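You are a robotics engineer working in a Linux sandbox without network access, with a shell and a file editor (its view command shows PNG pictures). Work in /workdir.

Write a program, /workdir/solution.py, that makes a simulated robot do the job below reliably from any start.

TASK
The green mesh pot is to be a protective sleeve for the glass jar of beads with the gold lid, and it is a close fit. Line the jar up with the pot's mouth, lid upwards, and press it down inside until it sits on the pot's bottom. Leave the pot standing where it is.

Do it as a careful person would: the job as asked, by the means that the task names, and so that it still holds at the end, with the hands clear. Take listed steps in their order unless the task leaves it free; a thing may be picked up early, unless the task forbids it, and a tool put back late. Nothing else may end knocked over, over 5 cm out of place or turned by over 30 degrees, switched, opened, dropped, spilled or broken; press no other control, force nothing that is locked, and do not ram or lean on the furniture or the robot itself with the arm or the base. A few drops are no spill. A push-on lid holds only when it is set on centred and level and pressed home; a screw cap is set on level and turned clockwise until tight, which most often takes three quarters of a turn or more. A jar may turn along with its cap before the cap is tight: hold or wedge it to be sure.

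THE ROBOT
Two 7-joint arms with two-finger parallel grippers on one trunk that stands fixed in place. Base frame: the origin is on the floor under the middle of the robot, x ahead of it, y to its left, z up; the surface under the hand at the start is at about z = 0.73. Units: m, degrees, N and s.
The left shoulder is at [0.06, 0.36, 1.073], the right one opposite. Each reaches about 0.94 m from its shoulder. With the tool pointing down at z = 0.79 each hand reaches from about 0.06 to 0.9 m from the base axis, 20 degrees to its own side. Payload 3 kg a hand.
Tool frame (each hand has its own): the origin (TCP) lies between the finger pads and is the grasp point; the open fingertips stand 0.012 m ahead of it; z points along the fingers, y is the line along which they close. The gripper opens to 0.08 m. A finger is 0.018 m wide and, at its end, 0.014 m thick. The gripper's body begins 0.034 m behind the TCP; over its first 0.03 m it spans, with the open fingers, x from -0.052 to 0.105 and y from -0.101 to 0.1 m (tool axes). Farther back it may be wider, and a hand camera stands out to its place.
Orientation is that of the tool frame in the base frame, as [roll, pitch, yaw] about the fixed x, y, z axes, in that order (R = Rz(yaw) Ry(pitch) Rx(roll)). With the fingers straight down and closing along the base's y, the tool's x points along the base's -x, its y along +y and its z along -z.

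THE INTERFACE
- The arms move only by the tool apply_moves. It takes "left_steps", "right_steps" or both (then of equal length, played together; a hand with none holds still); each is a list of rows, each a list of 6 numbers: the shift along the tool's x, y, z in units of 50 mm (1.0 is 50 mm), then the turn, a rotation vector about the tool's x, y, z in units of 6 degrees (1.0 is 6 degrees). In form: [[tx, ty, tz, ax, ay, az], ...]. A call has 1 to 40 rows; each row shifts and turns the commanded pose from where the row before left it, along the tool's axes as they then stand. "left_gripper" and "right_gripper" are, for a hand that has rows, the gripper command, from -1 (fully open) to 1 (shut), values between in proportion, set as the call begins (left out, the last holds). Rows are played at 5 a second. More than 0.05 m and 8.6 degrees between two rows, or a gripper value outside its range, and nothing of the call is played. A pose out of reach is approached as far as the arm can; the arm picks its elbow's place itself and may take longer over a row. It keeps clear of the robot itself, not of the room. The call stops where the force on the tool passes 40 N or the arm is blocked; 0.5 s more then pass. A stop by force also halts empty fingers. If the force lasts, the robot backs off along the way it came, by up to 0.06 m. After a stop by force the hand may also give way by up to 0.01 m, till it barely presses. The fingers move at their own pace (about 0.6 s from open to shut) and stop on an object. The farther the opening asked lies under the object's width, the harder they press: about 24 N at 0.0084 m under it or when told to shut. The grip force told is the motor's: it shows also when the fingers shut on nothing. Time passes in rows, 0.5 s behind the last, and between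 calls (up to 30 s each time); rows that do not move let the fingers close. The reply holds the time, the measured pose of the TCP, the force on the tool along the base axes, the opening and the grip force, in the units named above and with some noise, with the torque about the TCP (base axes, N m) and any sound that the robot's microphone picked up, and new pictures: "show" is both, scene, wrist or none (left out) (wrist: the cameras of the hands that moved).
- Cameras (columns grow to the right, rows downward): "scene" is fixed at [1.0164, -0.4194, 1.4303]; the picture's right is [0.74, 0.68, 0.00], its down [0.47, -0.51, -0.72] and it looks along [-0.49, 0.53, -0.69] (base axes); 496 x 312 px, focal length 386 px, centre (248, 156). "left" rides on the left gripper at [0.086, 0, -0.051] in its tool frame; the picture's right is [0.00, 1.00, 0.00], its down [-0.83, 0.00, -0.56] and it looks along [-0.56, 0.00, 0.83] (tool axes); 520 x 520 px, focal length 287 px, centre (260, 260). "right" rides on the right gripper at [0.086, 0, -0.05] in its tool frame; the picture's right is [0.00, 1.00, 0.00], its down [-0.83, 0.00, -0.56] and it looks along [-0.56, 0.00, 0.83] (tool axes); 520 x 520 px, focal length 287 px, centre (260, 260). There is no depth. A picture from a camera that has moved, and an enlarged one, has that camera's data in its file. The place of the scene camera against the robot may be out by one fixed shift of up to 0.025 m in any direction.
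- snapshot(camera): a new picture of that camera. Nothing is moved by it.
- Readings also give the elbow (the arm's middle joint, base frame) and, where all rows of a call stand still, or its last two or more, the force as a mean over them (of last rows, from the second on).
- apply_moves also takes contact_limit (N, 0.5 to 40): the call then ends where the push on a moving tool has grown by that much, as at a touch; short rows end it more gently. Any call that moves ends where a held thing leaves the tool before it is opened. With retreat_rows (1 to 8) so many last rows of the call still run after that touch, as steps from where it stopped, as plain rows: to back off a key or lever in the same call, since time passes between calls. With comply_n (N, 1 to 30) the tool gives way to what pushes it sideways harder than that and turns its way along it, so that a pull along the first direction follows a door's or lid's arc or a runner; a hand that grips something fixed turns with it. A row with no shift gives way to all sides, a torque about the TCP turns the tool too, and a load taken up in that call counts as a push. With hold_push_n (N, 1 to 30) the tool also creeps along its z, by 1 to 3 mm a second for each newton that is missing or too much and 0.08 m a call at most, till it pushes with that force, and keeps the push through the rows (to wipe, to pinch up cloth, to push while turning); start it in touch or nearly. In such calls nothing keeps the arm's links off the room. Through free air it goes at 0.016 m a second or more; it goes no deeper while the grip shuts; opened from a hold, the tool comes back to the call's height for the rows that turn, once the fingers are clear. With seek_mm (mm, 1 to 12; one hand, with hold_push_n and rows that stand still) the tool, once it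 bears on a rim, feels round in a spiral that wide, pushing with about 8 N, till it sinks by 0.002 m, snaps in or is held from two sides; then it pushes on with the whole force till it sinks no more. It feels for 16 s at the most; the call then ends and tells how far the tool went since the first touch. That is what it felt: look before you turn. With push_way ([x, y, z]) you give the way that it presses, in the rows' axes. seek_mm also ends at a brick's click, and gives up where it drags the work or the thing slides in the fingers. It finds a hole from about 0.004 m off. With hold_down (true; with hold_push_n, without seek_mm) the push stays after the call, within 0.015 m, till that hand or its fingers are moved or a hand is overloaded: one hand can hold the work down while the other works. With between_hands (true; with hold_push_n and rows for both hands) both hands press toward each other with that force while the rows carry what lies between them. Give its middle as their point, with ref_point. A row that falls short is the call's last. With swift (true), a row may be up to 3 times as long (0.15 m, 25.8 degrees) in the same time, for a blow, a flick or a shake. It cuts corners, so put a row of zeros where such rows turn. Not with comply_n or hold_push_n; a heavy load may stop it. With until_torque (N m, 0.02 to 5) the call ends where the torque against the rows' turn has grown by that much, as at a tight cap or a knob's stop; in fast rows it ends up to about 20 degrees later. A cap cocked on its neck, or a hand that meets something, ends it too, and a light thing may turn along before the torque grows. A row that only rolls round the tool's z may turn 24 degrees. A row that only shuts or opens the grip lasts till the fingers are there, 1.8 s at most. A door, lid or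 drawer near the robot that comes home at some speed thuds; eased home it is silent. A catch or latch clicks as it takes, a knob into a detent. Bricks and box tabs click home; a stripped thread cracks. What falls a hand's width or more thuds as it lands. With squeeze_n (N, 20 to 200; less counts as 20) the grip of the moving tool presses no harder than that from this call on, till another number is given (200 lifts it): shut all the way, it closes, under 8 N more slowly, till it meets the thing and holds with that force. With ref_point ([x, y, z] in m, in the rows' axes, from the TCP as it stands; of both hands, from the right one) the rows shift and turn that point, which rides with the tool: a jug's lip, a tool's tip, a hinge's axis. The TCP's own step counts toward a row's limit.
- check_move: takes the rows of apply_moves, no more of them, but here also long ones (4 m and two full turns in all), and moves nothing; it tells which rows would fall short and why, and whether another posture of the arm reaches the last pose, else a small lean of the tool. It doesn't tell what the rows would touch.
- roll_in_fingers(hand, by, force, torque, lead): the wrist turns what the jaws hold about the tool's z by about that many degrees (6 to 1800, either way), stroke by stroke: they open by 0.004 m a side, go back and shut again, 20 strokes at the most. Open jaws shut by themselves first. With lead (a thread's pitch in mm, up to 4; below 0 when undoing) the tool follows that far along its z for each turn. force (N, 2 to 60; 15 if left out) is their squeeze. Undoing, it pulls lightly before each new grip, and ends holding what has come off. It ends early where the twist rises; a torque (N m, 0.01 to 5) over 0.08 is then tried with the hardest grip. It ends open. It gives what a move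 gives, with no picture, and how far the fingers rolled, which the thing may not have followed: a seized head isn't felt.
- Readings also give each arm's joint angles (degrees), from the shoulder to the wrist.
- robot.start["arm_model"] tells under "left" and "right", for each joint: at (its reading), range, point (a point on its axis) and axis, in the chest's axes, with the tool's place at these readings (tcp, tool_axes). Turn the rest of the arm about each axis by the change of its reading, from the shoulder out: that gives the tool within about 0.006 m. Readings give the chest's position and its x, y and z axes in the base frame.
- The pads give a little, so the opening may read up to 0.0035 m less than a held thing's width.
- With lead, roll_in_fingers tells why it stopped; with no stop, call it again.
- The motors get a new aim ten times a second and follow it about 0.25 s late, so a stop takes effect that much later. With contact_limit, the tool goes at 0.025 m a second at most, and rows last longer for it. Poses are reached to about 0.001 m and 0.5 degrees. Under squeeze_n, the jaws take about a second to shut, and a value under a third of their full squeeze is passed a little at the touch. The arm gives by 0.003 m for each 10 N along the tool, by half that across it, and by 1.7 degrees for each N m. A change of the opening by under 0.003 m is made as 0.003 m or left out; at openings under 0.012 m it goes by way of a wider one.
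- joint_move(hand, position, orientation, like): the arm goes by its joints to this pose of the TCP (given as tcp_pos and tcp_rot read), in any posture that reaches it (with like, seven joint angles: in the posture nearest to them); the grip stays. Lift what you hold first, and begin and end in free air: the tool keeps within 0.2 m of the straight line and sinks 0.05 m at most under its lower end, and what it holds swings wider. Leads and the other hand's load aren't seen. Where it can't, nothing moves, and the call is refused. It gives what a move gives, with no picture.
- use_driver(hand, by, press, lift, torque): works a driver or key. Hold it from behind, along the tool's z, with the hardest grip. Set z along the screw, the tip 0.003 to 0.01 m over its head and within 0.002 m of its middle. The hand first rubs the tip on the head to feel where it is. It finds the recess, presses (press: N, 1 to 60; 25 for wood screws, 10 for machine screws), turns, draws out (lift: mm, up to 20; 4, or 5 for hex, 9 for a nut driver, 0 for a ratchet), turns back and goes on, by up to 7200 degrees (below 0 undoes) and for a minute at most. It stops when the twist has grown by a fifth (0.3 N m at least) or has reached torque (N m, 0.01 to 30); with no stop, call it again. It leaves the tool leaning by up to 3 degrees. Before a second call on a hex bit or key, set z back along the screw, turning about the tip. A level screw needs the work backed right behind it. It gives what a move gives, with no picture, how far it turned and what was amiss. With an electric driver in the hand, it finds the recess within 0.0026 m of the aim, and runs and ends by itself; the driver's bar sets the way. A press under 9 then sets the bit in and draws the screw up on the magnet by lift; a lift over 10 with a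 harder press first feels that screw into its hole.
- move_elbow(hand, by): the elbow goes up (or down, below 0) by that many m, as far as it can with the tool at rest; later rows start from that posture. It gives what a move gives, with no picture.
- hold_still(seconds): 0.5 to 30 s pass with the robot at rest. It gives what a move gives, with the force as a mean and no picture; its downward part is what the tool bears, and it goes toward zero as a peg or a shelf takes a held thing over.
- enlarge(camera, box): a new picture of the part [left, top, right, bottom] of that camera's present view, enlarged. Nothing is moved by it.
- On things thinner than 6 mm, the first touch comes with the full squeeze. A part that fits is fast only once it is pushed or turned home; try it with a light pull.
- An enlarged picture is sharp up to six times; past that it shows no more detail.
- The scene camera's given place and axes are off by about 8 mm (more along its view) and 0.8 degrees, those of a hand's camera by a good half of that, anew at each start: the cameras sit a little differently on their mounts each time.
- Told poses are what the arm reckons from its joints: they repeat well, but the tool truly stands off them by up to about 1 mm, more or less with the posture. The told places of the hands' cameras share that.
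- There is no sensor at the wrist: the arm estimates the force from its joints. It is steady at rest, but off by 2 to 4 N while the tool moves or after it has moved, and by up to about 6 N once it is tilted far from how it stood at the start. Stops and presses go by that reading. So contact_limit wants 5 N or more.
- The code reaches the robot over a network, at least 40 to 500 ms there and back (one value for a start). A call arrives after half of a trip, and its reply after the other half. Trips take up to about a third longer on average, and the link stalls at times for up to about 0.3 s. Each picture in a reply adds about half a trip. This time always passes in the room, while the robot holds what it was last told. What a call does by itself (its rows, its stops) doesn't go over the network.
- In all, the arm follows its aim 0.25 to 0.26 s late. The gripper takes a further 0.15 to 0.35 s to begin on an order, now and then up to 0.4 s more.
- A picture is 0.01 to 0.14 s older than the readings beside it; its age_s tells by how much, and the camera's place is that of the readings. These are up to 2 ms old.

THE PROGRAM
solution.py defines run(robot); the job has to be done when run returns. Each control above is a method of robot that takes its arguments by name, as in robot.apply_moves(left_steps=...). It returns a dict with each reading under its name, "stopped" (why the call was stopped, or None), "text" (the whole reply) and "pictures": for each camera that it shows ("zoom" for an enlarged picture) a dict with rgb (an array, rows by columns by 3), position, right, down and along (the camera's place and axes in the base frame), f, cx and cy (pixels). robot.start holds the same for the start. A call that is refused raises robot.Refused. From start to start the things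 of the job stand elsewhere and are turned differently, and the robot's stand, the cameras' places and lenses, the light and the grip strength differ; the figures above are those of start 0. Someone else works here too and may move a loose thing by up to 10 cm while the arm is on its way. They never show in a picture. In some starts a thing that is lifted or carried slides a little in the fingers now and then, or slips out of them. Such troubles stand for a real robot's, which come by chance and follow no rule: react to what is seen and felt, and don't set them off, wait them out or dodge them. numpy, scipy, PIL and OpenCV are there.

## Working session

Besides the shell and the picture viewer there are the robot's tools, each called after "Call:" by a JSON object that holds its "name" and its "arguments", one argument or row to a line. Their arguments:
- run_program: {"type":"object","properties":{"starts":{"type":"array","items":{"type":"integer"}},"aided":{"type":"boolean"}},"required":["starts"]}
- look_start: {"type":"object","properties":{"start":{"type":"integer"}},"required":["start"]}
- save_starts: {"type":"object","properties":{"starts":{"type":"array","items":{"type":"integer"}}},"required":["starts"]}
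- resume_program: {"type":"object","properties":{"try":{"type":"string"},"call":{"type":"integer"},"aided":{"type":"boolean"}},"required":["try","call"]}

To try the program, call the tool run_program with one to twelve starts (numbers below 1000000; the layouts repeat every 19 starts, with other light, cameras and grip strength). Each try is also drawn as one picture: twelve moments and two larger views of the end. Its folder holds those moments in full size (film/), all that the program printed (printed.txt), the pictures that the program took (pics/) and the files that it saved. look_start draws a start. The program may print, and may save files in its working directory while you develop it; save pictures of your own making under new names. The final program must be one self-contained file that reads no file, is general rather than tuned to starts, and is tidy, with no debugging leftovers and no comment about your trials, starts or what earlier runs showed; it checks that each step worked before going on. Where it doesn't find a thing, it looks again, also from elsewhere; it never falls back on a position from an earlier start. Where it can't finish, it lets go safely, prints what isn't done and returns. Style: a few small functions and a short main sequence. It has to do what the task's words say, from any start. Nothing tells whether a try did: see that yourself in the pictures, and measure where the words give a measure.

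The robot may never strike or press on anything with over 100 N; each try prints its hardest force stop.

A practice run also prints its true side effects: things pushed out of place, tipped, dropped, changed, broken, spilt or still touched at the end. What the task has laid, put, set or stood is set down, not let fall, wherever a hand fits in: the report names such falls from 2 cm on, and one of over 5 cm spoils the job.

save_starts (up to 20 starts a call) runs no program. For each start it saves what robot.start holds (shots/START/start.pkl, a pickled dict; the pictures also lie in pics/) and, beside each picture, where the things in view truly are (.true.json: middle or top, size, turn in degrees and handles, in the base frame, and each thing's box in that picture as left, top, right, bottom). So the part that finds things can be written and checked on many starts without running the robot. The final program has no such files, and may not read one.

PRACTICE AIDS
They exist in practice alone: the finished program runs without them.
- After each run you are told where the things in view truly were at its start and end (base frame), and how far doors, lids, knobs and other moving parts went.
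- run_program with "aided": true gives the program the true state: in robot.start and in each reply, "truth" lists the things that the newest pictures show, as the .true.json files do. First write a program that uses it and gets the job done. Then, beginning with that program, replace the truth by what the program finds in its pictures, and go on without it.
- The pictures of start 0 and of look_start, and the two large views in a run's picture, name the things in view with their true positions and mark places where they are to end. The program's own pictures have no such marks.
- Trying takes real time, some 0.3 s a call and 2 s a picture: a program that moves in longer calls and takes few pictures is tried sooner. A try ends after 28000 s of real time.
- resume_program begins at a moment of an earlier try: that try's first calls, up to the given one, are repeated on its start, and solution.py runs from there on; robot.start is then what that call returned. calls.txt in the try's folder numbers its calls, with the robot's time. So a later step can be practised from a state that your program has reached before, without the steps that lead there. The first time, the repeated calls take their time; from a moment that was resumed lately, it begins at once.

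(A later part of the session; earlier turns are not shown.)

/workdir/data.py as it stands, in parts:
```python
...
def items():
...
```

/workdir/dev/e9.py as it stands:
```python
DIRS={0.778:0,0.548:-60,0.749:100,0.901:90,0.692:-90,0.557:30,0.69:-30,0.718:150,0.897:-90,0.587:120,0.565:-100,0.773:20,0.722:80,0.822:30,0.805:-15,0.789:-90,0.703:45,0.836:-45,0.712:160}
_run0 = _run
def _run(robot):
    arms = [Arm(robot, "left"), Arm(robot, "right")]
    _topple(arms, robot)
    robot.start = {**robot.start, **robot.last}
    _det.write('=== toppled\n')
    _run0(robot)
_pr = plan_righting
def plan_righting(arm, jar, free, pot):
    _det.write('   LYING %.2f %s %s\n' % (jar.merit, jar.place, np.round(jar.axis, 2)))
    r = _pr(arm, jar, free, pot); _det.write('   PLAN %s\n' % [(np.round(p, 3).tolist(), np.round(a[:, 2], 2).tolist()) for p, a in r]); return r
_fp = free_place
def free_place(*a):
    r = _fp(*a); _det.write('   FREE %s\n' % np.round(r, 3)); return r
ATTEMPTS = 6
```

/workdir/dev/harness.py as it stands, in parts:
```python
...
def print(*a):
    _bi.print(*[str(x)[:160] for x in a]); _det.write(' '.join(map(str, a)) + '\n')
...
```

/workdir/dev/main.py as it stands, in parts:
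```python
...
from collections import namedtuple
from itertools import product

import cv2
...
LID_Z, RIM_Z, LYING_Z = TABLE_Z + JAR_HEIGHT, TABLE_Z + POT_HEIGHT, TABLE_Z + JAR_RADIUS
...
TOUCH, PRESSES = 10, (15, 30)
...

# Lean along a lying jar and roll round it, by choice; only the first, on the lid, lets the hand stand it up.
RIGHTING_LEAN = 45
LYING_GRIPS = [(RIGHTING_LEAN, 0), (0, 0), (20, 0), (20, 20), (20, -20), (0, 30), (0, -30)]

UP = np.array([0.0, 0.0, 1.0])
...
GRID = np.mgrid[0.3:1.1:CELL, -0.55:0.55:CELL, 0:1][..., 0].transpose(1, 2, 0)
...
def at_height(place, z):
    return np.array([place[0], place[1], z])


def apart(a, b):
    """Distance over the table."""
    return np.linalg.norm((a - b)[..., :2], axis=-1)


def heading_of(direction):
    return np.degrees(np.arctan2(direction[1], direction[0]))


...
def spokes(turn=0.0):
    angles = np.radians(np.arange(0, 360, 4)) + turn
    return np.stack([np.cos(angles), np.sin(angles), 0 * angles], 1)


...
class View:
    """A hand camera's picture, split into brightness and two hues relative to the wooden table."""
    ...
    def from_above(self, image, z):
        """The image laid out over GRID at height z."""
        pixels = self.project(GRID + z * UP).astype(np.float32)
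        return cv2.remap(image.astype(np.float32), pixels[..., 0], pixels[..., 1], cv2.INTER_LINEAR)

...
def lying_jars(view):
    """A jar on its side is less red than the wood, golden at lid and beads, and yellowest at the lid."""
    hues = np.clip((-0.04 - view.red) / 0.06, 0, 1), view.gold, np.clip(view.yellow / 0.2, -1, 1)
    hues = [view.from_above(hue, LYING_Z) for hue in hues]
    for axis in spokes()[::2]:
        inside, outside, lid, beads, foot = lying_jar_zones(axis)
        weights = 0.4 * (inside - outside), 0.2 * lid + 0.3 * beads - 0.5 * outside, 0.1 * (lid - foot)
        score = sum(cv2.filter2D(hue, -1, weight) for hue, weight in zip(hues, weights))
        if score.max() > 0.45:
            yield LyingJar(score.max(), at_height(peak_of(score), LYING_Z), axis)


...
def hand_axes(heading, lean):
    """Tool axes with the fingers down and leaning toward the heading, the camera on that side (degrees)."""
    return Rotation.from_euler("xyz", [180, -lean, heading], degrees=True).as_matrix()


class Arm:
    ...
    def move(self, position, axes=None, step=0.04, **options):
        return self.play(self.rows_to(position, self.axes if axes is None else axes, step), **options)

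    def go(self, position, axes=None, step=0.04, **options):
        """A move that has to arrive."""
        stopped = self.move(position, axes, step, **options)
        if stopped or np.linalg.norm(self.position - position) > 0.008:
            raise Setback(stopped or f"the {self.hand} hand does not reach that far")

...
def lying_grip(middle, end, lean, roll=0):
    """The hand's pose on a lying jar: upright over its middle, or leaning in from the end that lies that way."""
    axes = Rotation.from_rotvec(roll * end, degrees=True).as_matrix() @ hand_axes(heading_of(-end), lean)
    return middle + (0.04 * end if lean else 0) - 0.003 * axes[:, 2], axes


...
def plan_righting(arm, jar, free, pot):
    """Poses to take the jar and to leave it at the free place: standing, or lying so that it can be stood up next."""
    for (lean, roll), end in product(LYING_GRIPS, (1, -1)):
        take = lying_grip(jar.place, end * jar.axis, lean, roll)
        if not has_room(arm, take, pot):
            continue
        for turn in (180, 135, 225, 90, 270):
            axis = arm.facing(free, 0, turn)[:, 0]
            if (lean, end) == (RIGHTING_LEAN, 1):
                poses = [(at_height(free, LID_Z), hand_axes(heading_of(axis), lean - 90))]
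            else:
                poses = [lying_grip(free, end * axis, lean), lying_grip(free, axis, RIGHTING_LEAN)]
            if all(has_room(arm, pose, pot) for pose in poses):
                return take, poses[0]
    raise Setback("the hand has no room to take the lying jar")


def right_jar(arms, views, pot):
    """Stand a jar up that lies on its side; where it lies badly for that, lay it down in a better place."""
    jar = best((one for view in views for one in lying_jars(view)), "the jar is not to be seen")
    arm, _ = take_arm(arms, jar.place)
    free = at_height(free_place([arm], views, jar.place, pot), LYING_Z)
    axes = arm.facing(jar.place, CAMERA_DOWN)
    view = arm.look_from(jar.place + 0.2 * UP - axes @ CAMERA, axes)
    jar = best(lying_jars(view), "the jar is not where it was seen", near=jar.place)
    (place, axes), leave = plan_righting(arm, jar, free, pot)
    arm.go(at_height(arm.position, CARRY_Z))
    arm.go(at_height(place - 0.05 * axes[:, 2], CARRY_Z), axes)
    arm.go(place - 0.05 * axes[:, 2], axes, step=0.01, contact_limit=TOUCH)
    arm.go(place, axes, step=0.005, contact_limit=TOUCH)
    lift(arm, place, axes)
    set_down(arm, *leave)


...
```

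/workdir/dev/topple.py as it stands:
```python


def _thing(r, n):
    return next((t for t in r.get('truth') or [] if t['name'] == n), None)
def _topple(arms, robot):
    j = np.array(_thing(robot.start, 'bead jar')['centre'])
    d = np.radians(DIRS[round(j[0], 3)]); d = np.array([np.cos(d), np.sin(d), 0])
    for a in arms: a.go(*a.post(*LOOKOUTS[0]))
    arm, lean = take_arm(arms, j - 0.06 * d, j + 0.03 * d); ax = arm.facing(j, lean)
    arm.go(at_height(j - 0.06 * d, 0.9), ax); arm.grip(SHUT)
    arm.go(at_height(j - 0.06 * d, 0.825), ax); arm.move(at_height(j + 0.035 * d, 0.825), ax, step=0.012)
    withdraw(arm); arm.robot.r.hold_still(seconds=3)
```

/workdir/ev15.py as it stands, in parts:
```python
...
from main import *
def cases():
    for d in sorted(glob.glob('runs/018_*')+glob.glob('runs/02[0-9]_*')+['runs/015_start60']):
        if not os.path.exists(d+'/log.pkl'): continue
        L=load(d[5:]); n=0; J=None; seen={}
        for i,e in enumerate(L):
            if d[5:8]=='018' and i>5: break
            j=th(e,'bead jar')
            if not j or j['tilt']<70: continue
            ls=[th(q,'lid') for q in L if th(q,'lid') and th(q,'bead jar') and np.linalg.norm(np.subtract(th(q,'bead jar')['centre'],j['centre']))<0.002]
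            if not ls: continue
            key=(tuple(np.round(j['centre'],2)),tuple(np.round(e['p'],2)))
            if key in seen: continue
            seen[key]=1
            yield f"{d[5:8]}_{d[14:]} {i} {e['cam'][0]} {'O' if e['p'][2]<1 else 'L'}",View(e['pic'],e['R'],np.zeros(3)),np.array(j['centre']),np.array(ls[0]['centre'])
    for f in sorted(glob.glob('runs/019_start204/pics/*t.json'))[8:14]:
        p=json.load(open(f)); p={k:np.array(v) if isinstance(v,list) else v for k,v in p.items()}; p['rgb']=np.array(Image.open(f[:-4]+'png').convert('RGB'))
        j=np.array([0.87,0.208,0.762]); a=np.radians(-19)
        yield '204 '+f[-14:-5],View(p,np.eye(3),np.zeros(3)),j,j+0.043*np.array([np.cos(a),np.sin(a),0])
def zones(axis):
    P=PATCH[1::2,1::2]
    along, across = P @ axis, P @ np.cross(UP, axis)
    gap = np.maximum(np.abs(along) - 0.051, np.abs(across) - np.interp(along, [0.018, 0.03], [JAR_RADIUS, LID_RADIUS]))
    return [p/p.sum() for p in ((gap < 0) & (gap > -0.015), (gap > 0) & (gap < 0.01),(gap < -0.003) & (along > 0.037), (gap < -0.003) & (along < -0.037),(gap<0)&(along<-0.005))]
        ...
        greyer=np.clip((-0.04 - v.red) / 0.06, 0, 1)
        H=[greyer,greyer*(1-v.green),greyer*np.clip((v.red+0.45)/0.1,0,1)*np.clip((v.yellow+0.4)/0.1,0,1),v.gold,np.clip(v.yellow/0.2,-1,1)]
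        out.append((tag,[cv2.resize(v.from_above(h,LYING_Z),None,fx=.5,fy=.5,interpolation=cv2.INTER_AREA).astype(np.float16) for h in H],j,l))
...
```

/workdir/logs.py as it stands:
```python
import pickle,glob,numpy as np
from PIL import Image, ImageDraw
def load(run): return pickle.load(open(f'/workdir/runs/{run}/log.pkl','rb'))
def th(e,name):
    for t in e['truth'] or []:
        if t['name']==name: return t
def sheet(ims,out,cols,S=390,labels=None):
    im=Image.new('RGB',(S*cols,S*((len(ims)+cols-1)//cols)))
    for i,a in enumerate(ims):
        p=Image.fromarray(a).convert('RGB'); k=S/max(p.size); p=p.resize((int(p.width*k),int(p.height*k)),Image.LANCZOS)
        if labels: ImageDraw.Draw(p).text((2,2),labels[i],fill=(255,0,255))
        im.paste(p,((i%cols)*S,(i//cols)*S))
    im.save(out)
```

```bash
cd /workdir && cat > dl.sh <<'E'
sed -n '/=== toppled/,$p' runs/$1/detail.txt | grep -E "truth bead|LYING|PLAN|FREE|Setback|stopped|grip/lift|CAL|sight_lid" | uniq | cut -c1-175 | head -${2:-30}
E
for s in 62 65 63; do echo "== $s"; sh dl.sh 021_start$s 22; done
```

```text
== 62
      truth bead jar [0.616, 0.117, 0.762] tilt 90
   FREE [0.628 0.132 0.   ]
      truth bead jar [0.616, 0.117, 0.762] tilt 90
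Setback: the jar is not where it was seen.
      truth bead jar [0.616, 0.117, 0.762] tilt 90
   FREE [0.738 0.134 0.   ]
      truth bead jar [0.616, 0.117, 0.762] tilt 90
Setback: the jar is not where it was seen.
      truth bead jar [0.616, 0.117, 0.762] tilt 90
   FREE [0.628 0.138 0.   ]
      truth bead jar [0.616, 0.117, 0.762] tilt 90
Setback: the jar is not where it was seen.
      truth bead jar [0.616, 0.117, 0.762] tilt 90
   FREE [0.63  0.134 0.   ]
      truth bead jar [0.616, 0.117, 0.762] tilt 90
Setback: the jar is not where it was seen.
      truth bead jar [0.616, 0.117, 0.762] tilt 90
   FREE [0.734 0.134 0.   ]
      truth bead jar [0.616, 0.117, 0.762] tilt 90
Setback: the jar is not where it was seen.
      truth bead jar [0.616, 0.117, 0.762] tilt 90
   FREE [0.626 0.136 0.   ]
== 65
      truth bead jar [0.883, 0.081, 0.762] tilt 90
   FREE [ 0.668 -0.086  0.   ]
      truth bead jar [0.883, 0.081, 0.762] tilt 90
   LYING 0.50 [0.88  0.076 0.762] [-0.24 -0.97  0.  ]
   PLAN [([0.879, 0.076, 0.765], [0.49, -0.12, -0.87]), ([0.668, -0.086, 0.765], [0.0, -0.0, -1.0])]
  84.3 l go/_go2/right_jar n10 [0.8765, 0.0773, 0.7683] [150.4, 0.1, 76.0] F[1.3, 1.2, 2.1] w0.08 stopped in row 10 (left hand): the force on the tool changed by as much as wa
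Setback: stopped in row 10 (left hand): the force on the tool changed by as much as was asked; the commanded pose now lies on the row's line, as far along as the tool got.
      truth bead jar [0.883, 0.081, 0.762] tilt 90
   FREE [ 0.666 -0.09   0.   ]
      truth bead jar [0.883, 0.081, 0.762] tilt 90
   LYING 0.50 [0.88  0.076 0.762] [-0.24 -0.97  0.  ]
   PLAN [([0.879, 0.076, 0.765], [0.49, -0.12, -0.87]), ([0.666, -0.09, 0.765], [0.0, -0.0, -1.0])]
 145.2 l go/_go2/right_jar n11 [0.8762, 0.0772, 0.7681] [150.5, 0.1, 75.9] F[1.7, 0.2, 0.8] w0.08 stopped in row 11 (left hand): the force on the tool changed by as much as wa
Setback: stopped in row 11 (left hand): the force on the tool changed by as much as was asked; the commanded pose now lies on the row's line, as far along as the tool got.
      truth bead jar [0.883, 0.081, 0.762] tilt 90
Setback: the jar is not to be seen.
      truth bead jar [0.883, 0.081, 0.762] tilt 90
   FREE [ 0.666 -0.09   0.   ]
      truth bead jar [0.883, 0.081, 0.762] tilt 90
   LYING 0.50 [0.88  0.076 0.762] [-0.24 -0.97  0.  ]
   PLAN [([0.879, 0.076, 0.765], [0.49, -0.12, -0.87]), ([0.666, -0.09, 0.765], [0.0, -0.0, -1.0])]
 234.1 l go/_go2/right_jar n10 [0.8761, 0.0775, 0.7687] [149.9, -0.3, 76.0] F[1.1, -0.1, 0.7] w0.08 stopped in row 10 (left hand): the force on the tool changed by as much as 
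== 63
      truth bead jar [0.76, 0.009, 0.762] tilt 90
   FREE [0.684 0.136 0.   ]
      truth bead jar [0.76, 0.009, 0.762] tilt 90
   LYING 0.63 [0.764 0.014 0.762] [ 0.91 -0.41  0.  ]
   PLAN [([0.764, 0.014, 0.765], [0.0, 0.0, -1.0]), ([0.684, 0.136, 0.765], [-0.0, -0.0, -1.0])]
  90.3 l grip/lift/right_jar/survey n1 [0.7635, 0.0138, 0.7643] [179.8, -0.1, 156.0] F[-1.8, -0.2, 0.0] w0.0617 
 110.1 l set_down/right_jar/survey n9 [0.6843, 0.1358, 0.7643] [-179.9, 0.0, -20.1] F[-0.5, 0.8, -1.1] w0.0615 stopped in row 8 (left hand): the force on the tool changed by a
Setback: the jar had fallen over.
      truth bead jar [0.686, 0.133, 0.762] tilt 90
   FREE [0.714 0.112 0.   ]
      truth bead jar [0.686, 0.133, 0.762] tilt 90
   LYING 0.70 [0.684 0.142 0.762] [-0.94  0.34  0.  ]
   PLAN [([0.684, 0.142, 0.765], [-0.0, -0.0, -1.0]), ([0.714, 0.112, 0.765], [-0.0, -0.0, -1.0])]
 175.8 l grip/lift/right_jar/survey n1 [0.684, 0.1422, 0.7649] [-179.6, 0.3, -19.8] F[-1.3, -0.3, 0.0] w0.062 
 191.5 l set_down/right_jar/survey n9 [0.7154, 0.1104, 0.7647] [179.9, 0.0, -65.7] F[-1.1, 0.5, -0.4] w0.062 stopped in row 8 (left hand): the force on the tool changed by as 
Setback: the jar had fallen over.
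      truth bead jar [0.716, 0.103, 0.762] tilt 90
   FREE [0.584 0.132 0.   ]
      truth bead jar [0.716, 0.103, 0.762] tilt 90
   LYING 0.67 [0.714 0.116 0.762] [-0.37  0.93  0.  ]
   PLAN [([0.698, 0.155, 0.764], [0.26, -0.66, -0.71]), ([0.584, 0.132, 0.826], [0.65, -0.28, -0.71])]
 255.1 l grip/lift/right_jar/survey n1 [0.6977, 0.1556, 0.7646] [-179.9, -44.9, -67.8] F[-0.9, 0.9, -0.8] w0.053 
```

View /workdir/runs/021_start65/film.png

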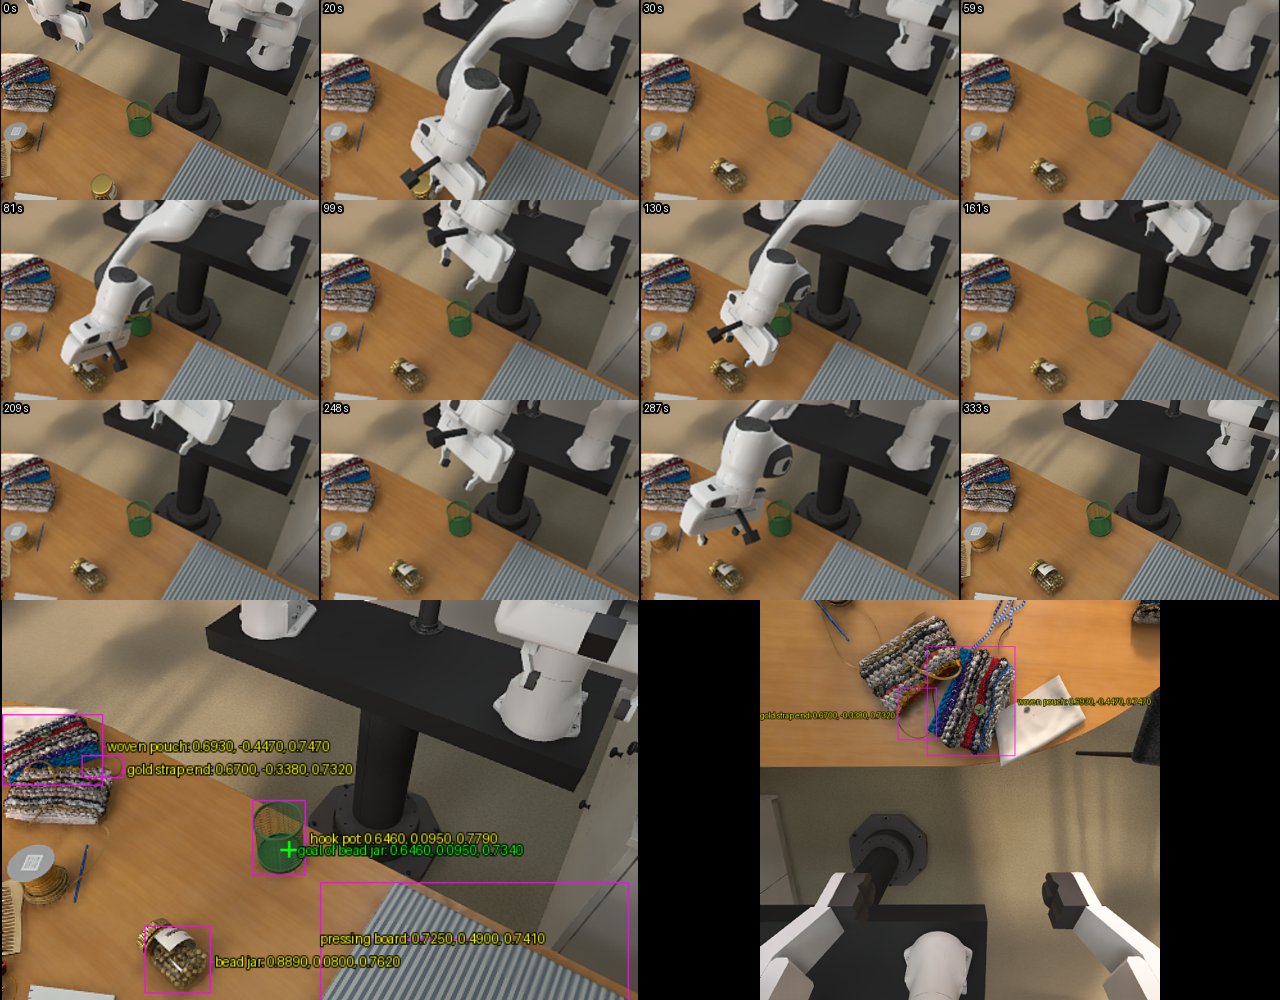

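```bash
cd /workdir && grep -E "CHECK|LYING|PLAN" runs/021_start63/detail.txt | cut -c1-220 | sed -n 7,20p; cat > /tmp/a.py <<'E'
import sys; sys.path.insert(0,'/workdir'); sys.path.insert(0,'/workdir/dev')
from logs import *
import main as M, cv2
ims=[];lab=[]
for r,idx in [('021_start62',(0,2)),('021_start65',(2,)),('021_start63',(2,))]:
    L=load(r)
    for i in idx:
        e=L[i]; v=M.View(e['pic'],e['R'],np.zeros(3))
        for n,a in (('rgb',e['pic']['rgb']),('red',128+500*v.red),('yellow',128+200*v.yellow),('gold',255*v.gold)):
            ims.append(np.clip(a,0,255).astype(np.uint8)); lab.append(f"{r[-2:]} {i} {n}")
sheet(ims,'/workdir/pics/ly.png',4,300,lab)
E
python /tmp/a.py
```

```text
   LYING 0.70 [0.684 0.142 0.762] [-0.94  0.34  0.  ]
   CHECK left hand would fall short: row 3 (row 3: joint 6 at its end (1 is at the shoulder); short by 0.028 m and 3.0 degrees; another posture of the arm reaches the last pose)
   CHECK left hand would fall short: row 12, 13, 14 (row 12: the arm is stretched; short by 0.006 m and 7.0 degrees; no clear posture reaches the last pose from here)
   CHECK every row is in reach
   CHECK every row is in reach
   CHECK left hand would fall short: row 3 (row 3: joint 6 at its end (1 is at the shoulder); short by 0.006 m and 1.0 degrees; another posture of the arm reaches the last pose)
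   CHECK every row is in reach
   CHECK every row is in reach
   PLAN [([0.684, 0.142, 0.765], [-0.0, -0.0, -1.0]), ([0.714, 0.112, 0.765], [-0.0, -0.0, -1.0])]
   LYING 0.67 [0.714 0.116 0.762] [-0.37  0.93  0.  ]
   CHECK every row is in reach
   CHECK every row is in reach
   PLAN [([0.698, 0.155, 0.764], [0.26, -0.66, -0.71]), ([0.584, 0.132, 0.826], [0.65, -0.28, -0.71])]
```

View /workdir/pics/ly.png

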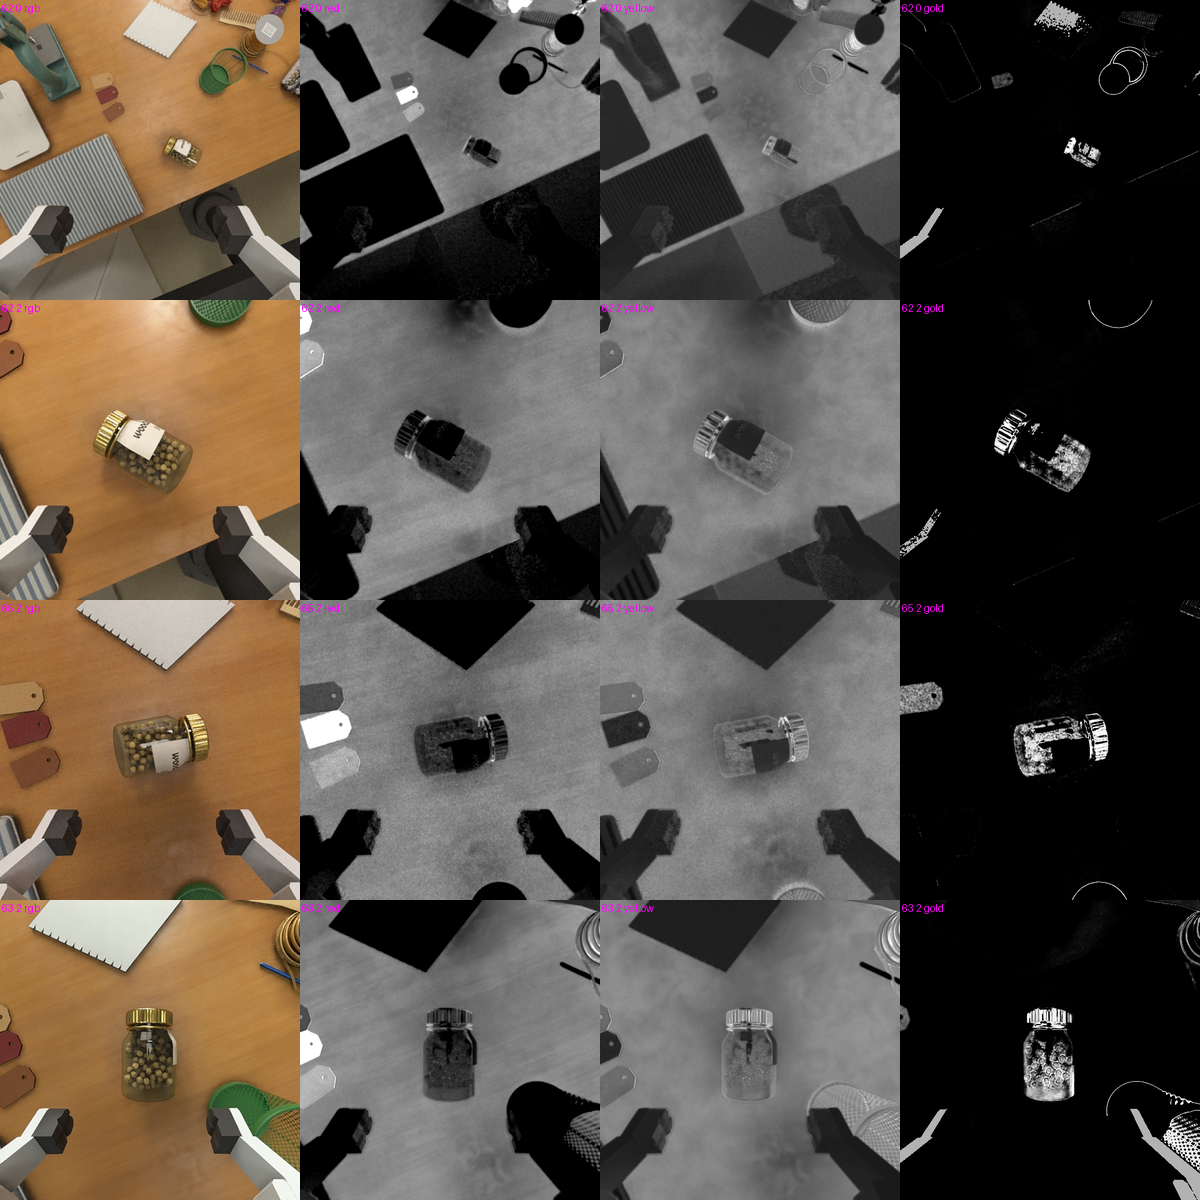

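```bash
cd /workdir && sed -i "s/np.radians(-19)/np.radians(HD204)/; s/^def cases/HD204=19\ndef cases/" ev15.py && python - <<'E'
s=open('/workdir/ev15.py').read()
s=s.replace("H=[greyer,greyer*(1-v.green),","H=[greyer,greyer*np.clip((v.red+0.4)/0.08,0,1)*np.clip((v.yellow+0.35)/0.1,0,1),")
open('/workdir/ev15.py','w').write(s)
E
timeout 250 python ev15.py; cat > ev16.py <<'E'
from ev15 import *
D=pickle.load(open('/tmp/ly.pkl','rb')); G=GRID[::2,::2]+[0.001,0.001,0]; A=spokes()[::3]; Z=[zones(a) for a in A]
def variants(z):
    i,o,l,f,b=z
    return {'olive':{0:0.4*(i-o),1:0.3*b+0.2*l-0.5*o,4:0.1*(l-f)},
            'ol+g':{0:0.4*(i-o),1:0.3*b-0.5*o,3:0.2*l,4:0.1*(l-f)},
            'gold':{0:0.4*(i-o),3:0.3*b+0.2*l-0.5*o,4:0.1*(l-f)}}
R={}
for tag,H,j,l in D:
    if tag[:3]=='204' or (tag[:6]=='020_61' and int(tag.split()[1])>2): continue
    H=[h.astype(np.float32) for h in H]; ax=at_height(l-j,0); ax/=np.linalg.norm(ax)
    for n in variants(Z[0]):
        S=np.array([sum(cv2.filter2D(H[c],-1,k) for c,k in variants(z)[n].items()) for z in Z])
        near=apart(G,j)<0.025; good=near&(A@ax>0.94)[:,None,None]
        R.setdefault((n,tag[-1]),[]).append((S[good].max(),S[(apart(G,j)<0.06)&(A@ax<0.8)[:,None,None]].max(),np.where(apart(G,j)>0.06,S,-1).max()))
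for k,v in R.items():
    v=np.array(v); s=v[v[:,0]>0.38]
    print(k,len(v),len(s),'true',np.sort(s[:,0])[:8].round(2),'med',np.median(s[:,0]).round(2),'flipmargin',np.sort(s[:,0]-s[:,1])[:4].round(2),'else',np.sort(v[:,2])[-5:].round(2))
E
timeout 320 python ev16.py
```

```text
117
```

```bash
cd /workdir && time timeout 570 python ev16.py
```

```text
('olive', 'L') 74 65 true [0.43 0.47 0.52 0.52 0.54 0.55 0.56 0.56] med 0.67 flipmargin [0.   0.01 0.03 0.04] else [0.46 0.47 0.47 0.47 0.49]
('ol+g', 'L') 74 65 true [0.43 0.45 0.45 0.45 0.47 0.47 0.49 0.5 ] med 0.63 flipmargin [-0.01  0.    0.03  0.03] else [0.42 0.42 0.42 0.45 0.47]
('gold', 'L') 74 63 true [0.39 0.39 0.44 0.45 0.46 0.46 0.49 0.49] med 0.58 flipmargin [-0.01 -0.01  0.01  0.02] else [0.4  0.4  0.42 0.42 0.45]
('olive', 'O') 29 29 true [0.53 0.54 0.54 0.55 0.55 0.6  0.61 0.62] med 0.69 flipmargin [0.03 0.09 0.11 0.11] else [0.46 0.47 0.47 0.47 0.48]
('ol+g', 'O') 29 29 true [0.48 0.48 0.48 0.48 0.49 0.55 0.56 0.58] med 0.64 flipmargin [0.03 0.08 0.08 0.09] else [0.4  0.4  0.41 0.45 0.48]
('gold', 'O') 29 29 true [0.41 0.41 0.47 0.49 0.49 0.51 0.52 0.53] med 0.58 flipmargin [0.04 0.07 0.08 0.09] else [0.37 0.37 0.37 0.4  0.41]
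real	9m5.201s
user	9m0.111s
sys	0m5.022s
```

```bash
cd /workdir && python - <<'E'
s=open('/workdir/dev/main.py').read()
def rep(a,b):
    global s
    assert s.count(a)==1,(s.count(a),a)
    s=s.replace(a,b)
rep('''    """A jar on its side is less red than the wood, golden at lid and beads, and yellowest at the lid."""
    hues = np.clip((-0.04 - view.red) / 0.06, 0, 1), view.gold, np.clip(view.yellow / 0.2, -1, 1)
    hues = [view.from_above(hue, LYING_Z) for hue in hues]
''','''    """A jar on its side is less red than the wood, olive at lid and beads, and yellowest at the lid."""
    less_red = np.clip((-0.04 - view.red) / 0.06, 0, 1)
    olive = less_red * np.clip((view.red + 0.4) / 0.08, 0, 1) * np.clip((view.yellow + 0.35) / 0.1, 0, 1)
    hues = [view.from_above(hue, LYING_Z) for hue in (less_red, olive, np.clip(view.yellow / 0.2, -1, 1))]
''')
rep("score.max() > 0.45:","score.max() > 0.5:")
rep('''# Lean along a lying jar and roll round it, by choice; only the first, on the lid, lets the hand stand it up.
RIGHTING_LEAN = 45
LYING_GRIPS = [(RIGHTING_LEAN, 0), (0, 0), (20, 0), (20, 20), (20, -20), (0, 30), (0, -30)]
''','''# Grips on a lying jar as its end (1 lid, -1 foot), lean along it and roll round it: to stand it up, and to move it.
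RIGHTING_GRIPS = [(1, 45, 0), (1, 30, 0)]
MOVING_GRIPS = [(end, lean, roll) for lean, roll in ((0, 0), (20, 0), (45, 0), (20, 20), (20, -20), (0, 30), (0, -30))
                for end in (1, -1)]
''')
rep("from itertools import product\n","")
rep("for (lean, roll), end in product(LYING_GRIPS, (1, -1)):","for end, lean, roll in RIGHTING_GRIPS + MOVING_GRIPS:")
rep('''            if (lean, end) == (RIGHTING_LEAN, 1):
                poses = [(at_height(free, LID_Z), hand_axes(heading_of(axis), lean - 90))]
''','''            if (end, lean, roll) in RIGHTING_GRIPS:
                poses = [(at_height(free, LID_Z), hand_axes(heading_of(axis), -45))]
''')
rep("lying_grip(free, axis, RIGHTING_LEAN)","lying_grip(free, axis, 30)")
rep("    arm.go(place, axes, step=0.005, contact_limit=TOUCH)\n","    arm.move(place, axes, step=0.005, contact_limit=TOUCH)\n")
open('/workdir/dev/main.py','w').write(s)
E
cat dev/main.py dev/harness.py dev/topple.py dev/e9.py > solution.py
```

```text
(no output)
```

Call:
{"name": "run_program", "arguments": {
  "starts": [62,65,64,66,67,68,69,71],
  "aided": true
}}

```text
start 62: the program ran to its end; ended at 196 s after 86 calls; force stops 0; side effects: none; picture: runs/022_start62/film.png
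truly, at the start (base frame, m): bead jar middle [0.557, 0.069, 0.776], turned 31.0 degrees; hook pot middle [0.764, -0.055, 0.779], turned 138.0 degrees; lid middle [0.557, 0.069, 0.819], turned 31.0 degrees; leather tag middle [0.805, 0.244, 0.731], turned -82.0 degrees; gold strap end middle [0.57, -0.338, 0.732]; woven pouch middle [0.665, -0.326, 0.748]; gold strap middle [0.684, -0.352, 0.76]; leather tag middle [0.857, 0.24, 0.731], turned -91.0 degrees; gold ribbon middle [0.727, -0.208, 0.731]; woven pouch middle [0.593, -0.447, 0.747]; pressing board middle [0.625, 0.49, 0.741], turned -90.0 degrees; leather tag middle [0.899, 0.236, 0.731], turned -100.0 degrees; crochet hook middle [0.76, -0.167, 0.732], turned -90.0 degrees; ribbon spool middle [0.806, -0.193, 0.765], turned 32.0 degrees
truly, at the end (base frame, m): bead jar middle [0.764, -0.057, 0.78], turned -81.0 degrees; hook pot middle [0.765, -0.055, 0.779], turned 139.0 degrees; woven pouch middle [0.593, -0.447, 0.747]; gold strap middle [0.684, -0.352, 0.76]; pressing board middle [0.625, 0.49, 0.741], turned -90.0 degrees; gold strap end middle [0.57, -0.338, 0.732]; woven pouch middle [0.665, -0.326, 0.748]; dotted lining middle [0.565, -0.578, 0.733], its own corners [[0.467, -0.512, 0.733], [0.568, -0.69, 0.734], [0.653, -0.621, 0.736], [0.573, -0.489, 0.746]], 100% lying open
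truly, parts that move: eyelet press ram slides from 0 (shut) to 22 (open) mm: -0 at the start, -0 to -0 on the way, -0 at the end
Setback: the jar had fallen over.
Done: the jar sits on the pot's bottom, lid upwards.

start 65: the program ran to its end; ended at 301 s after 157 calls; force stops 0; side effects: none; picture: runs/022_start65/film.png
truly, at the start (base frame, m): bead jar middle [0.897, 0.155, 0.776], turned -112.0 degrees; hook pot middle [0.646, 0.095, 0.779], turned 18.0 degrees; gold ribbon middle [0.827, -0.208, 0.731]; woven pouch middle [0.765, -0.326, 0.748]; gold strap end middle [0.67, -0.338, 0.732]; crochet hook middle [0.86, -0.166, 0.732], turned -90.0 degrees; gold strap middle [0.784, -0.352, 0.76]; ribbon spool middle [0.906, -0.193, 0.765], turned 32.0 degrees; woven pouch middle [0.693, -0.447, 0.747]; weaving comb middle [0.976, -0.198, 0.732], turned -90.0 degrees; lid middle [0.897, 0.155, 0.819], turned -112.0 degrees; rainbow yarn hank middle [0.957, -0.283, 0.737], turned -90.0 degrees; pressing board middle [0.725, 0.49, 0.741], turned -90.0 degrees
truly, at the end (base frame, m): bead jar middle [0.644, 0.093, 0.78], turned 10.0 degrees; hook pot middle [0.646, 0.095, 0.779], turned 18.0 degrees; woven pouch middle [0.693, -0.447, 0.747]; gold strap end middle [0.67, -0.338, 0.732]; pressing board middle [0.725, 0.49, 0.741], turned -90.0 degrees
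truly, parts that move: eyelet press ram slides from 0 (shut) to 22 (open) mm: -0 at the start, -0 to -0 on the way, -0 at the end; eyelet press lever turns from 0 (shut) to 40 (open) degrees: -0 at the start, -0 to -0 on the way, -0 at the end
Setback: the jar had fallen over.
Setback: the jar had fallen over.
Setback: stopped in row 4 (right hand): the held thing left the tool; the commanded pose is now the measured one.
Done: the jar sits on the pot's bottom, lid upwards.

start 64: the program ran to its end; ended at 205 s after 86 calls; force stops 0; side effects: none; picture: runs/022_start64/film.png
truly, at the start (base frame, m): bead jar middle [0.718, 0.098, 0.776], turned -140.0 degrees; hook pot middle [0.598, -0.057, 0.779], turned 71.0 degrees; woven pouch middle [0.715, -0.326, 0.748]; gold strap middle [0.734, -0.352, 0.76]; gold strap end middle [0.62, -0.338, 0.732]; gold ribbon middle [0.777, -0.208, 0.731]; woven pouch middle [0.643, -0.447, 0.747]; lid middle [0.718, 0.098, 0.819], turned -140.0 degrees; ribbon spool middle [0.856, -0.193, 0.765], turned 32.0 degrees; crochet hook middle [0.81, -0.167, 0.732], turned -90.0 degrees; pressing board middle [0.675, 0.49, 0.741], turned -90.0 degrees; rainbow yarn hank middle [0.907, -0.284, 0.737], turned -90.0 degrees; weaving comb middle [0.926, -0.198, 0.732], turned -90.0 degrees
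truly, at the end (base frame, m): bead jar middle [0.598, -0.06, 0.78], turned 33.0 degrees; hook pot middle [0.599, -0.058, 0.779], turned 71.0 degrees; woven pouch middle [0.643, -0.447, 0.747]; gold strap end middle [0.62, -0.338, 0.732]; pressing board middle [0.675, 0.49, 0.741], turned -90.0 degrees; gold strap middle [0.734, -0.352, 0.76]; woven pouch middle [0.715, -0.326, 0.748]
truly, parts that move: eyelet press ram slides from 0 (shut) to 22 (open) mm: -0 at the start, -0 to -0 on the way, -0 at the end
Setback: the jar had fallen over.
Done: the jar sits on the pot's bottom, lid upwards.

start 66: the program ran to its end; ended at 213 s after 96 calls; force stops 0; side effects: none; picture: runs/022_start66/film.png
truly, at the start (base frame, m): bead jar middle [0.587, -0.054, 0.776], turned 163.0 degrees; hook pot middle [0.704, -0.039, 0.779], turned 14.0 degrees; lid middle [0.587, -0.054, 0.819], turned 163.0 degrees; gold strap end middle [0.57, -0.338, 0.732]; woven pouch middle [0.665, -0.326, 0.748]; gold strap middle [0.684, -0.352, 0.76]; gold ribbon middle [0.727, -0.208, 0.731]; woven pouch middle [0.593, -0.447, 0.747]; crochet hook middle [0.76, -0.167, 0.732], turned -90.0 degrees; ribbon spool middle [0.806, -0.193, 0.765], turned 32.0 degrees; leather tag middle [0.805, 0.244, 0.731], turned -82.0 degrees; pressing board middle [0.625, 0.49, 0.741], turned -90.0 degrees; leather tag middle [0.857, 0.24, 0.731], turned -91.0 degrees; rainbow yarn hank middle [0.857, -0.284, 0.737], turned -90.0 degrees; weaving comb middle [0.876, -0.198, 0.732], turned -90.0 degrees
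truly, at the end (base frame, m): bead jar middle [0.702, -0.039, 0.78], turned 62.0 degrees; hook pot middle [0.705, -0.037, 0.779], turned 14.0 degrees; woven pouch middle [0.593, -0.447, 0.747]; gold strap middle [0.684, -0.352, 0.76]; pressing board middle [0.625, 0.49, 0.741], turned -90.0 degrees; gold strap end middle [0.57, -0.338, 0.732]; woven pouch middle [0.665, -0.326, 0.748]; dotted lining middle [0.565, -0.578, 0.733], its own corners [[0.467, -0.512, 0.733], [0.568, -0.69, 0.734], [0.653, -0.621, 0.736], [0.573, -0.489, 0.746]], 100% lying open
truly, parts that move: eyelet press lever turns from 0 (shut) to 40 (open) degrees: -0 at the start, -0 to -0 on the way, -0 at the end; eyelet press ram slides from 0 (shut) to 22 (open) mm: -0 at the start, -0 to -0 on the way, -0 at the end
Setback: the jar had fallen over.
Setback: the right hand does not reach that far.
Done: the jar sits on the pot's bottom, lid upwards.

start 67: the program ran to its end; ended at 326 s after 119 calls; force stops 0; side effects: bead jar was not pressed home; picture: runs/022_start67/film.png
truly, at the start (base frame, m): bead jar middle [0.565, 0.023, 0.776], turned -15.0 degrees; hook pot middle [0.718, 0.035, 0.779], turned 76.0 degrees; lid middle [0.565, 0.023, 0.819], turned -15.0 degrees; pressing board middle [0.675, 0.49, 0.741], turned -90.0 degrees; gold strap end middle [0.62, -0.338, 0.732]; woven pouch middle [0.715, -0.326, 0.748]; gold strap middle [0.734, -0.352, 0.76]; gold ribbon middle [0.777, -0.208, 0.731]; leather tag middle [0.855, 0.244, 0.731], turned -82.0 degrees; woven pouch middle [0.643, -0.447, 0.747]; crochet hook middle [0.81, -0.167, 0.732], turned -90.0 degrees; ribbon spool middle [0.856, -0.193, 0.765], turned 32.0 degrees
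truly, at the end (base frame, m): bead jar middle [0.562, -0.053, 0.762], turned -7.0 degrees; hook pot middle [0.718, 0.035, 0.779], turned 76.0 degrees; woven pouch middle [0.643, -0.447, 0.747]; gold strap end middle [0.62, -0.338, 0.732]; pressing board middle [0.675, 0.49, 0.741], turned -90.0 degrees; gold strap middle [0.734, -0.352, 0.76]; woven pouch middle [0.715, -0.326, 0.748]
Setback: the right hand does not reach that far.
Setback: the jar is not to be seen.
Setback: the right hand does not reach that far.
Setback: the right hand does not reach that far.
Setback: the jar is not to be seen.
Setback: the right hand does not reach that far.
Not done: the jar is not seated in the pot.

start 68: the program ran to its end; ended at 443 s after 164 calls; force stops 0; side effects: none; picture: runs/022_start68/film.png
truly, at the start (base frame, m): bead jar middle [0.773, -0.073, 0.776], turned -42.0 degrees; hook pot middle [0.527, -0.028, 0.779], turned -23.0 degrees; gold strap end middle [0.57, -0.338, 0.732]; lid middle [0.773, -0.073, 0.819], turned -42.0 degrees; woven pouch middle [0.665, -0.326, 0.748]; gold strap middle [0.684, -0.352, 0.76]; woven pouch middle [0.593, -0.447, 0.747]; gold ribbon middle [0.727, -0.208, 0.731]; leather tag middle [0.805, 0.244, 0.731], turned -82.0 degrees
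truly, at the end (base frame, m): bead jar middle [0.737, -0.037, 0.761], turned -159.0 degrees; hook pot middle [0.527, -0.028, 0.779], turned -23.0 degrees; woven pouch middle [0.593, -0.447, 0.747]; gold strap middle [0.684, -0.352, 0.76]; pressing board middle [0.625, 0.49, 0.741], turned -90.0 degrees; gold strap end middle [0.57, -0.338, 0.732]; woven pouch middle [0.665, -0.326, 0.748]; dotted lining middle [0.565, -0.578, 0.733], its own corners [[0.467, -0.512, 0.733], [0.568, -0.69, 0.734], [0.653, -0.621, 0.736], [0.573, -0.489, 0.746]], 100% lying open
truly, parts that move: eyelet press lever turns from 0 (shut) to 40 (open) degrees: -0 at the start, -0 to -0 on the way, -0 at the end; eyelet press ram slides from 0 (shut) to 22 (open) mm: -0 at the start, -0 to -0 on the way, -0 at the end
Setback: the jar had fallen over.
Setback: the fingers did not close on the jar.
Setback: stopped in row 15 (right hand): the force on the tool changed by as much as was asked; the commanded pose now lies on the row's line, as far along as t
Setback: stopped in row 15 (right hand): the force on the tool changed by as much as was asked; the commanded pose now lies on the row's line, as far along as t
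Setback: the fingers did not close on the jar.
Setback: stopped in row 15 (right hand): the force on the tool changed by as much as was asked; the commanded pose now lies on the row's line, as far along as t
Not done: the jar is not seated in the pot.

start 69: the program ran to its end; ended at 289 s after 140 calls; force stops 0; side effects: none; picture: runs/022_start69/film.png
truly, at the start (base frame, m): bead jar middle [0.722, -0.107, 0.776], turned 165.0 degrees; hook pot middle [0.589, -0.043, 0.779], turned 51.0 degrees; lid middle [0.722, -0.107, 0.819], turned 165.0 degrees; gold strap end middle [0.57, -0.388, 0.732]; woven pouch middle [0.665, -0.376, 0.748]; gold strap middle [0.684, -0.402, 0.76]; gold ribbon middle [0.727, -0.258, 0.731]; woven pouch middle [0.593, -0.497, 0.747]; pressing board middle [0.625, 0.44, 0.741], turned -90.0 degrees; crochet hook middle [0.76, -0.217, 0.732], turned -90.0 degrees; leather tag middle [0.805, 0.194, 0.731], turned -82.0 degrees; ribbon spool middle [0.806, -0.243, 0.765], turned 32.0 degrees
truly, at the end (base frame, m): bead jar middle [0.589, -0.045, 0.78], turned 39.0 degrees; hook pot middle [0.589, -0.044, 0.779], turned 51.0 degrees; woven pouch middle [0.593, -0.497, 0.747]; gold strap middle [0.684, -0.402, 0.76]; pressing board middle [0.625, 0.44, 0.741], turned -90.0 degrees; gold strap end middle [0.57, -0.388, 0.732]; woven pouch middle [0.665, -0.376, 0.748]
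truly, parts that move: eyelet press lever turns from 0 (shut) to 40 (open) degrees: -0 at the start, -0 to -0 on the way, -0 at the end; eyelet press ram slides from 0 (shut) to 22 (open) mm: -0 at the start, -0 to -0 on the way, -0 at the end
Setback: the jar is not where it was seen.
Setback: the jar had fallen over.
Setback: the jar had fallen over.
Done: the jar sits on the pot's bottom, lid upwards.

start 71: the program ran to its end; ended at 317 s after 141 calls; force stops 0; side effects: none; picture: runs/022_start71/film.png
truly, at the start (base frame, m): bead jar middle [0.805, 0.145, 0.776], turned -130.0 degrees; hook pot middle [0.843, -0.101, 0.779], turned -135.0 degrees; pressing board middle [0.725, 0.44, 0.741], turned -90.0 degrees; lid middle [0.805, 0.145, 0.819], turned -130.0 degrees; gold strap end middle [0.67, -0.388, 0.732]; woven pouch middle [0.765, -0.376, 0.748]; gold ribbon middle [0.827, -0.258, 0.731]; gold strap middle [0.784, -0.402, 0.76]; crochet hook middle [0.86, -0.217, 0.732], turned -90.0 degrees
truly, at the end (base frame, m): bead jar middle [0.842, -0.101, 0.78], turned -144.0 degrees; hook pot middle [0.844, -0.101, 0.779], turned -135.0 degrees; woven pouch middle [0.693, -0.497, 0.747]; gold strap end middle [0.67, -0.388, 0.732]; pressing board middle [0.725, 0.44, 0.741], turned -90.0 degrees
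truly, parts that move: eyelet press ram slides from 0 (shut) to 22 (open) mm: -0 at the start, -0 to -0 on the way, -0 at the end; eyelet press lever turns from 0 (shut) to 40 (open) degrees: -0 at the start, -0 to -0 on the way, -0 at the end
Setback: the jar had fallen over.
Setback: the jar is not where it was seen.
Setback: the jar had fallen over.
Done: the jar sits on the pot's bottom, lid upwards.
```

```bash
cd /workdir && for s in 67 66; do echo "== $s"; sed -n '/=== toppled/,$p' runs/022_start$s/detail.txt | grep -B7 -m1 "does not reach" | cut -c1-170;  done; echo == 68; sh dl.sh 022_start68 24; for s in 69 71; do echo == $s; sh dl.sh 022_start$s 100 | grep -B4 -m1 "not where"; done
```

```text
== 67
   PLAN [([0.56, -0.098, 0.764], [0.07, 0.7, -0.71]), ([0.66, -0.142, 0.826], [0.66, 0.24, -0.71])]
  73.8 r go/_go2/right_jar n2 [0.5221, -0.0748, 0.9449] [-179.8, -33.9, 31.7] F[-0.9, 0.8, 1.0] w0.08 
   GOERR 1.1
  77.1 r go/_go2/right_jar n10 [0.5556, -0.133, 0.9438] [180.0, -44.8, 83.9] F[0.9, 1.6, 2.4] w0.08 
   GOERR 0.4
  80.0 r go/_go2/right_jar n15 [0.5546, -0.1317, 0.8965] [-179.9, -44.9, 83.3] F[-0.2, 2.8, 2.7] w0.08 
   GOERR 97.0
Setback: the right hand does not reach that far.
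== 66
 125.9 r look/look_from n1 [0.7206, -0.1601, 1.0802] [179.8, -35.2, 20.0] F[-0.7, 1.2, -2.0] w0.08 
      truth bead jar [0.606, 0.152, 0.776] tilt 0
      truth hook pot [0.704, -0.039, 0.779] tilt 0
 129.7 l go/_go2/take_arm n8 [0.5482, 0.4196, 1.1494] [179.6, -20.1, 0.5] F[0.4, -0.8, -1.1] w0.08 
   GOERR 1.9
 132.3 r go/_go2/look_from n12 [0.6351, 0.0652, 0.9742] [-173.1, -5.7, -30.4] F[-0.9, 0.4, -1.2] w0.08 
   GOERR 92.7
Setback: the right hand does not reach that far.
== 68
      truth bead jar [0.846, -0.054, 0.762] tilt 90
   FREE [ 0.74  -0.032  0.   ]
      truth bead jar [0.846, -0.054, 0.762] tilt 90
   LYING 0.62 [ 0.846 -0.054  0.762] [0.96 0.28 0.  ]
   PLAN [([0.807, -0.065, 0.765], [0.33, 0.09, -0.94]), ([0.722, 0.005, 0.765], [0.15, -0.31, -0.94])]
  79.1 r right_jar/survey n11 [0.8039, -0.0662, 0.7731] [179.7, -19.9, 16.1] F[-1.2, 0.5, -1.7] w0.0797 stopped in row 11 (right hand): the force on the tool changed by as muc
  80.8 r grip/lift/right_jar/survey n1 [0.8029, -0.066, 0.7732] [179.9, -19.9, 16.0] F[-1.0, -1.5, 1.2] w0.0624 
  96.8 r set_down/right_jar/survey n9 [0.722, 0.0063, 0.7734] [-179.9, -20.2, -64.3] F[-0.1, 0.2, -0.8] w0.0624 stopped in row 6 (right hand): the force on the tool changed by
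Setback: the jar had fallen over.
      truth bead jar [0.737, -0.037, 0.761] tilt 91
   FREE [ 0.738 -0.032  0.   ]
      truth bead jar [0.737, -0.037, 0.761] tilt 91
   LYING 0.68 [ 0.736 -0.038  0.762] [ 0.31 -0.95  0.  ]
   PLAN [([0.749, -0.078, 0.764], [-0.22, 0.67, -0.71]), ([0.738, -0.032, 0.826], [0.64, 0.31, -0.71])]
 163.5 r right_jar/survey n11 [0.7615, -0.1081, 0.8035] [179.0, -43.2, 108.2] F[-1.4, -2.1, 3.2] w0.0794 stopped in row 3 (right hand): the force on the tool changed by as muc
 165.0 r grip/lift/right_jar/survey n1 [0.7619, -0.1085, 0.8036] [179.3, -43.3, 107.9] F[-0.4, -1.6, 3.4] w0.0 
Setback: the fingers did not close on the jar.
      truth bead jar [0.737, -0.037, 0.761] tilt 91
   FREE [0.604 0.162 0.   ]
      truth bead jar [0.737, -0.037, 0.761] tilt 91
   LYING 0.68 [ 0.736 -0.038  0.762] [ 0.31 -0.95  0.  ]
   PLAN [([0.749, -0.078, 0.764], [-0.22, 0.67, -0.71]), ([0.604, 0.162, 0.826], [0.51, 0.49, -0.71])]
 231.1 r go/_go2/right_jar n15 [0.7604, -0.111, 0.8055] [-179.9, -44.9, 107.7] F[-1.2, -0.9, 0.8] w0.0797 stopped in row 15 (right hand): the force on the tool changed by as m
Setback: stopped in row 15 (right hand): the force on the tool changed by as much as was asked; the commanded pose now lies on the row's line, as far along as the tool got.
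== 69
  48.7 r look/look_from/sight_lid/take_jar n1 [0.7162, -0.0383, 0.9363] [-179.7, 0.1, -64.0] F[1.0, -0.1, 0.5] w0.0799 
      truth bead jar [0.717, -0.031, 0.762] tilt 90
  53.2 r look/look_from/sight_lid/take_jar n1 [0.724, -0.0634, 0.9364] [-179.9, 0.0, 26.0] F[0.0, -0.3, -0.3] w0.0799 
      truth bead jar [0.717, -0.031, 0.762] tilt 90
Setback: the jar is not where it was seen.
== 71
 138.5 r look/look_from/sight_lid/take_jar n1 [0.7116, 0.0345, 0.9325] [-164.8, 0.0, -59.0] F[-1.4, 0.7, 1.5] w0.08 
      truth bead jar [0.721, 0.1, 0.761] tilt 91
 143.7 r look/look_from/sight_lid/take_jar n1 [0.7125, 0.031, 0.9318] [180.0, -15.0, 31.2] F[-1.8, 0.0, 1.2] w0.08 
      truth bead jar [0.721, 0.1, 0.761] tilt 91
Setback: the jar is not where it was seen.
```

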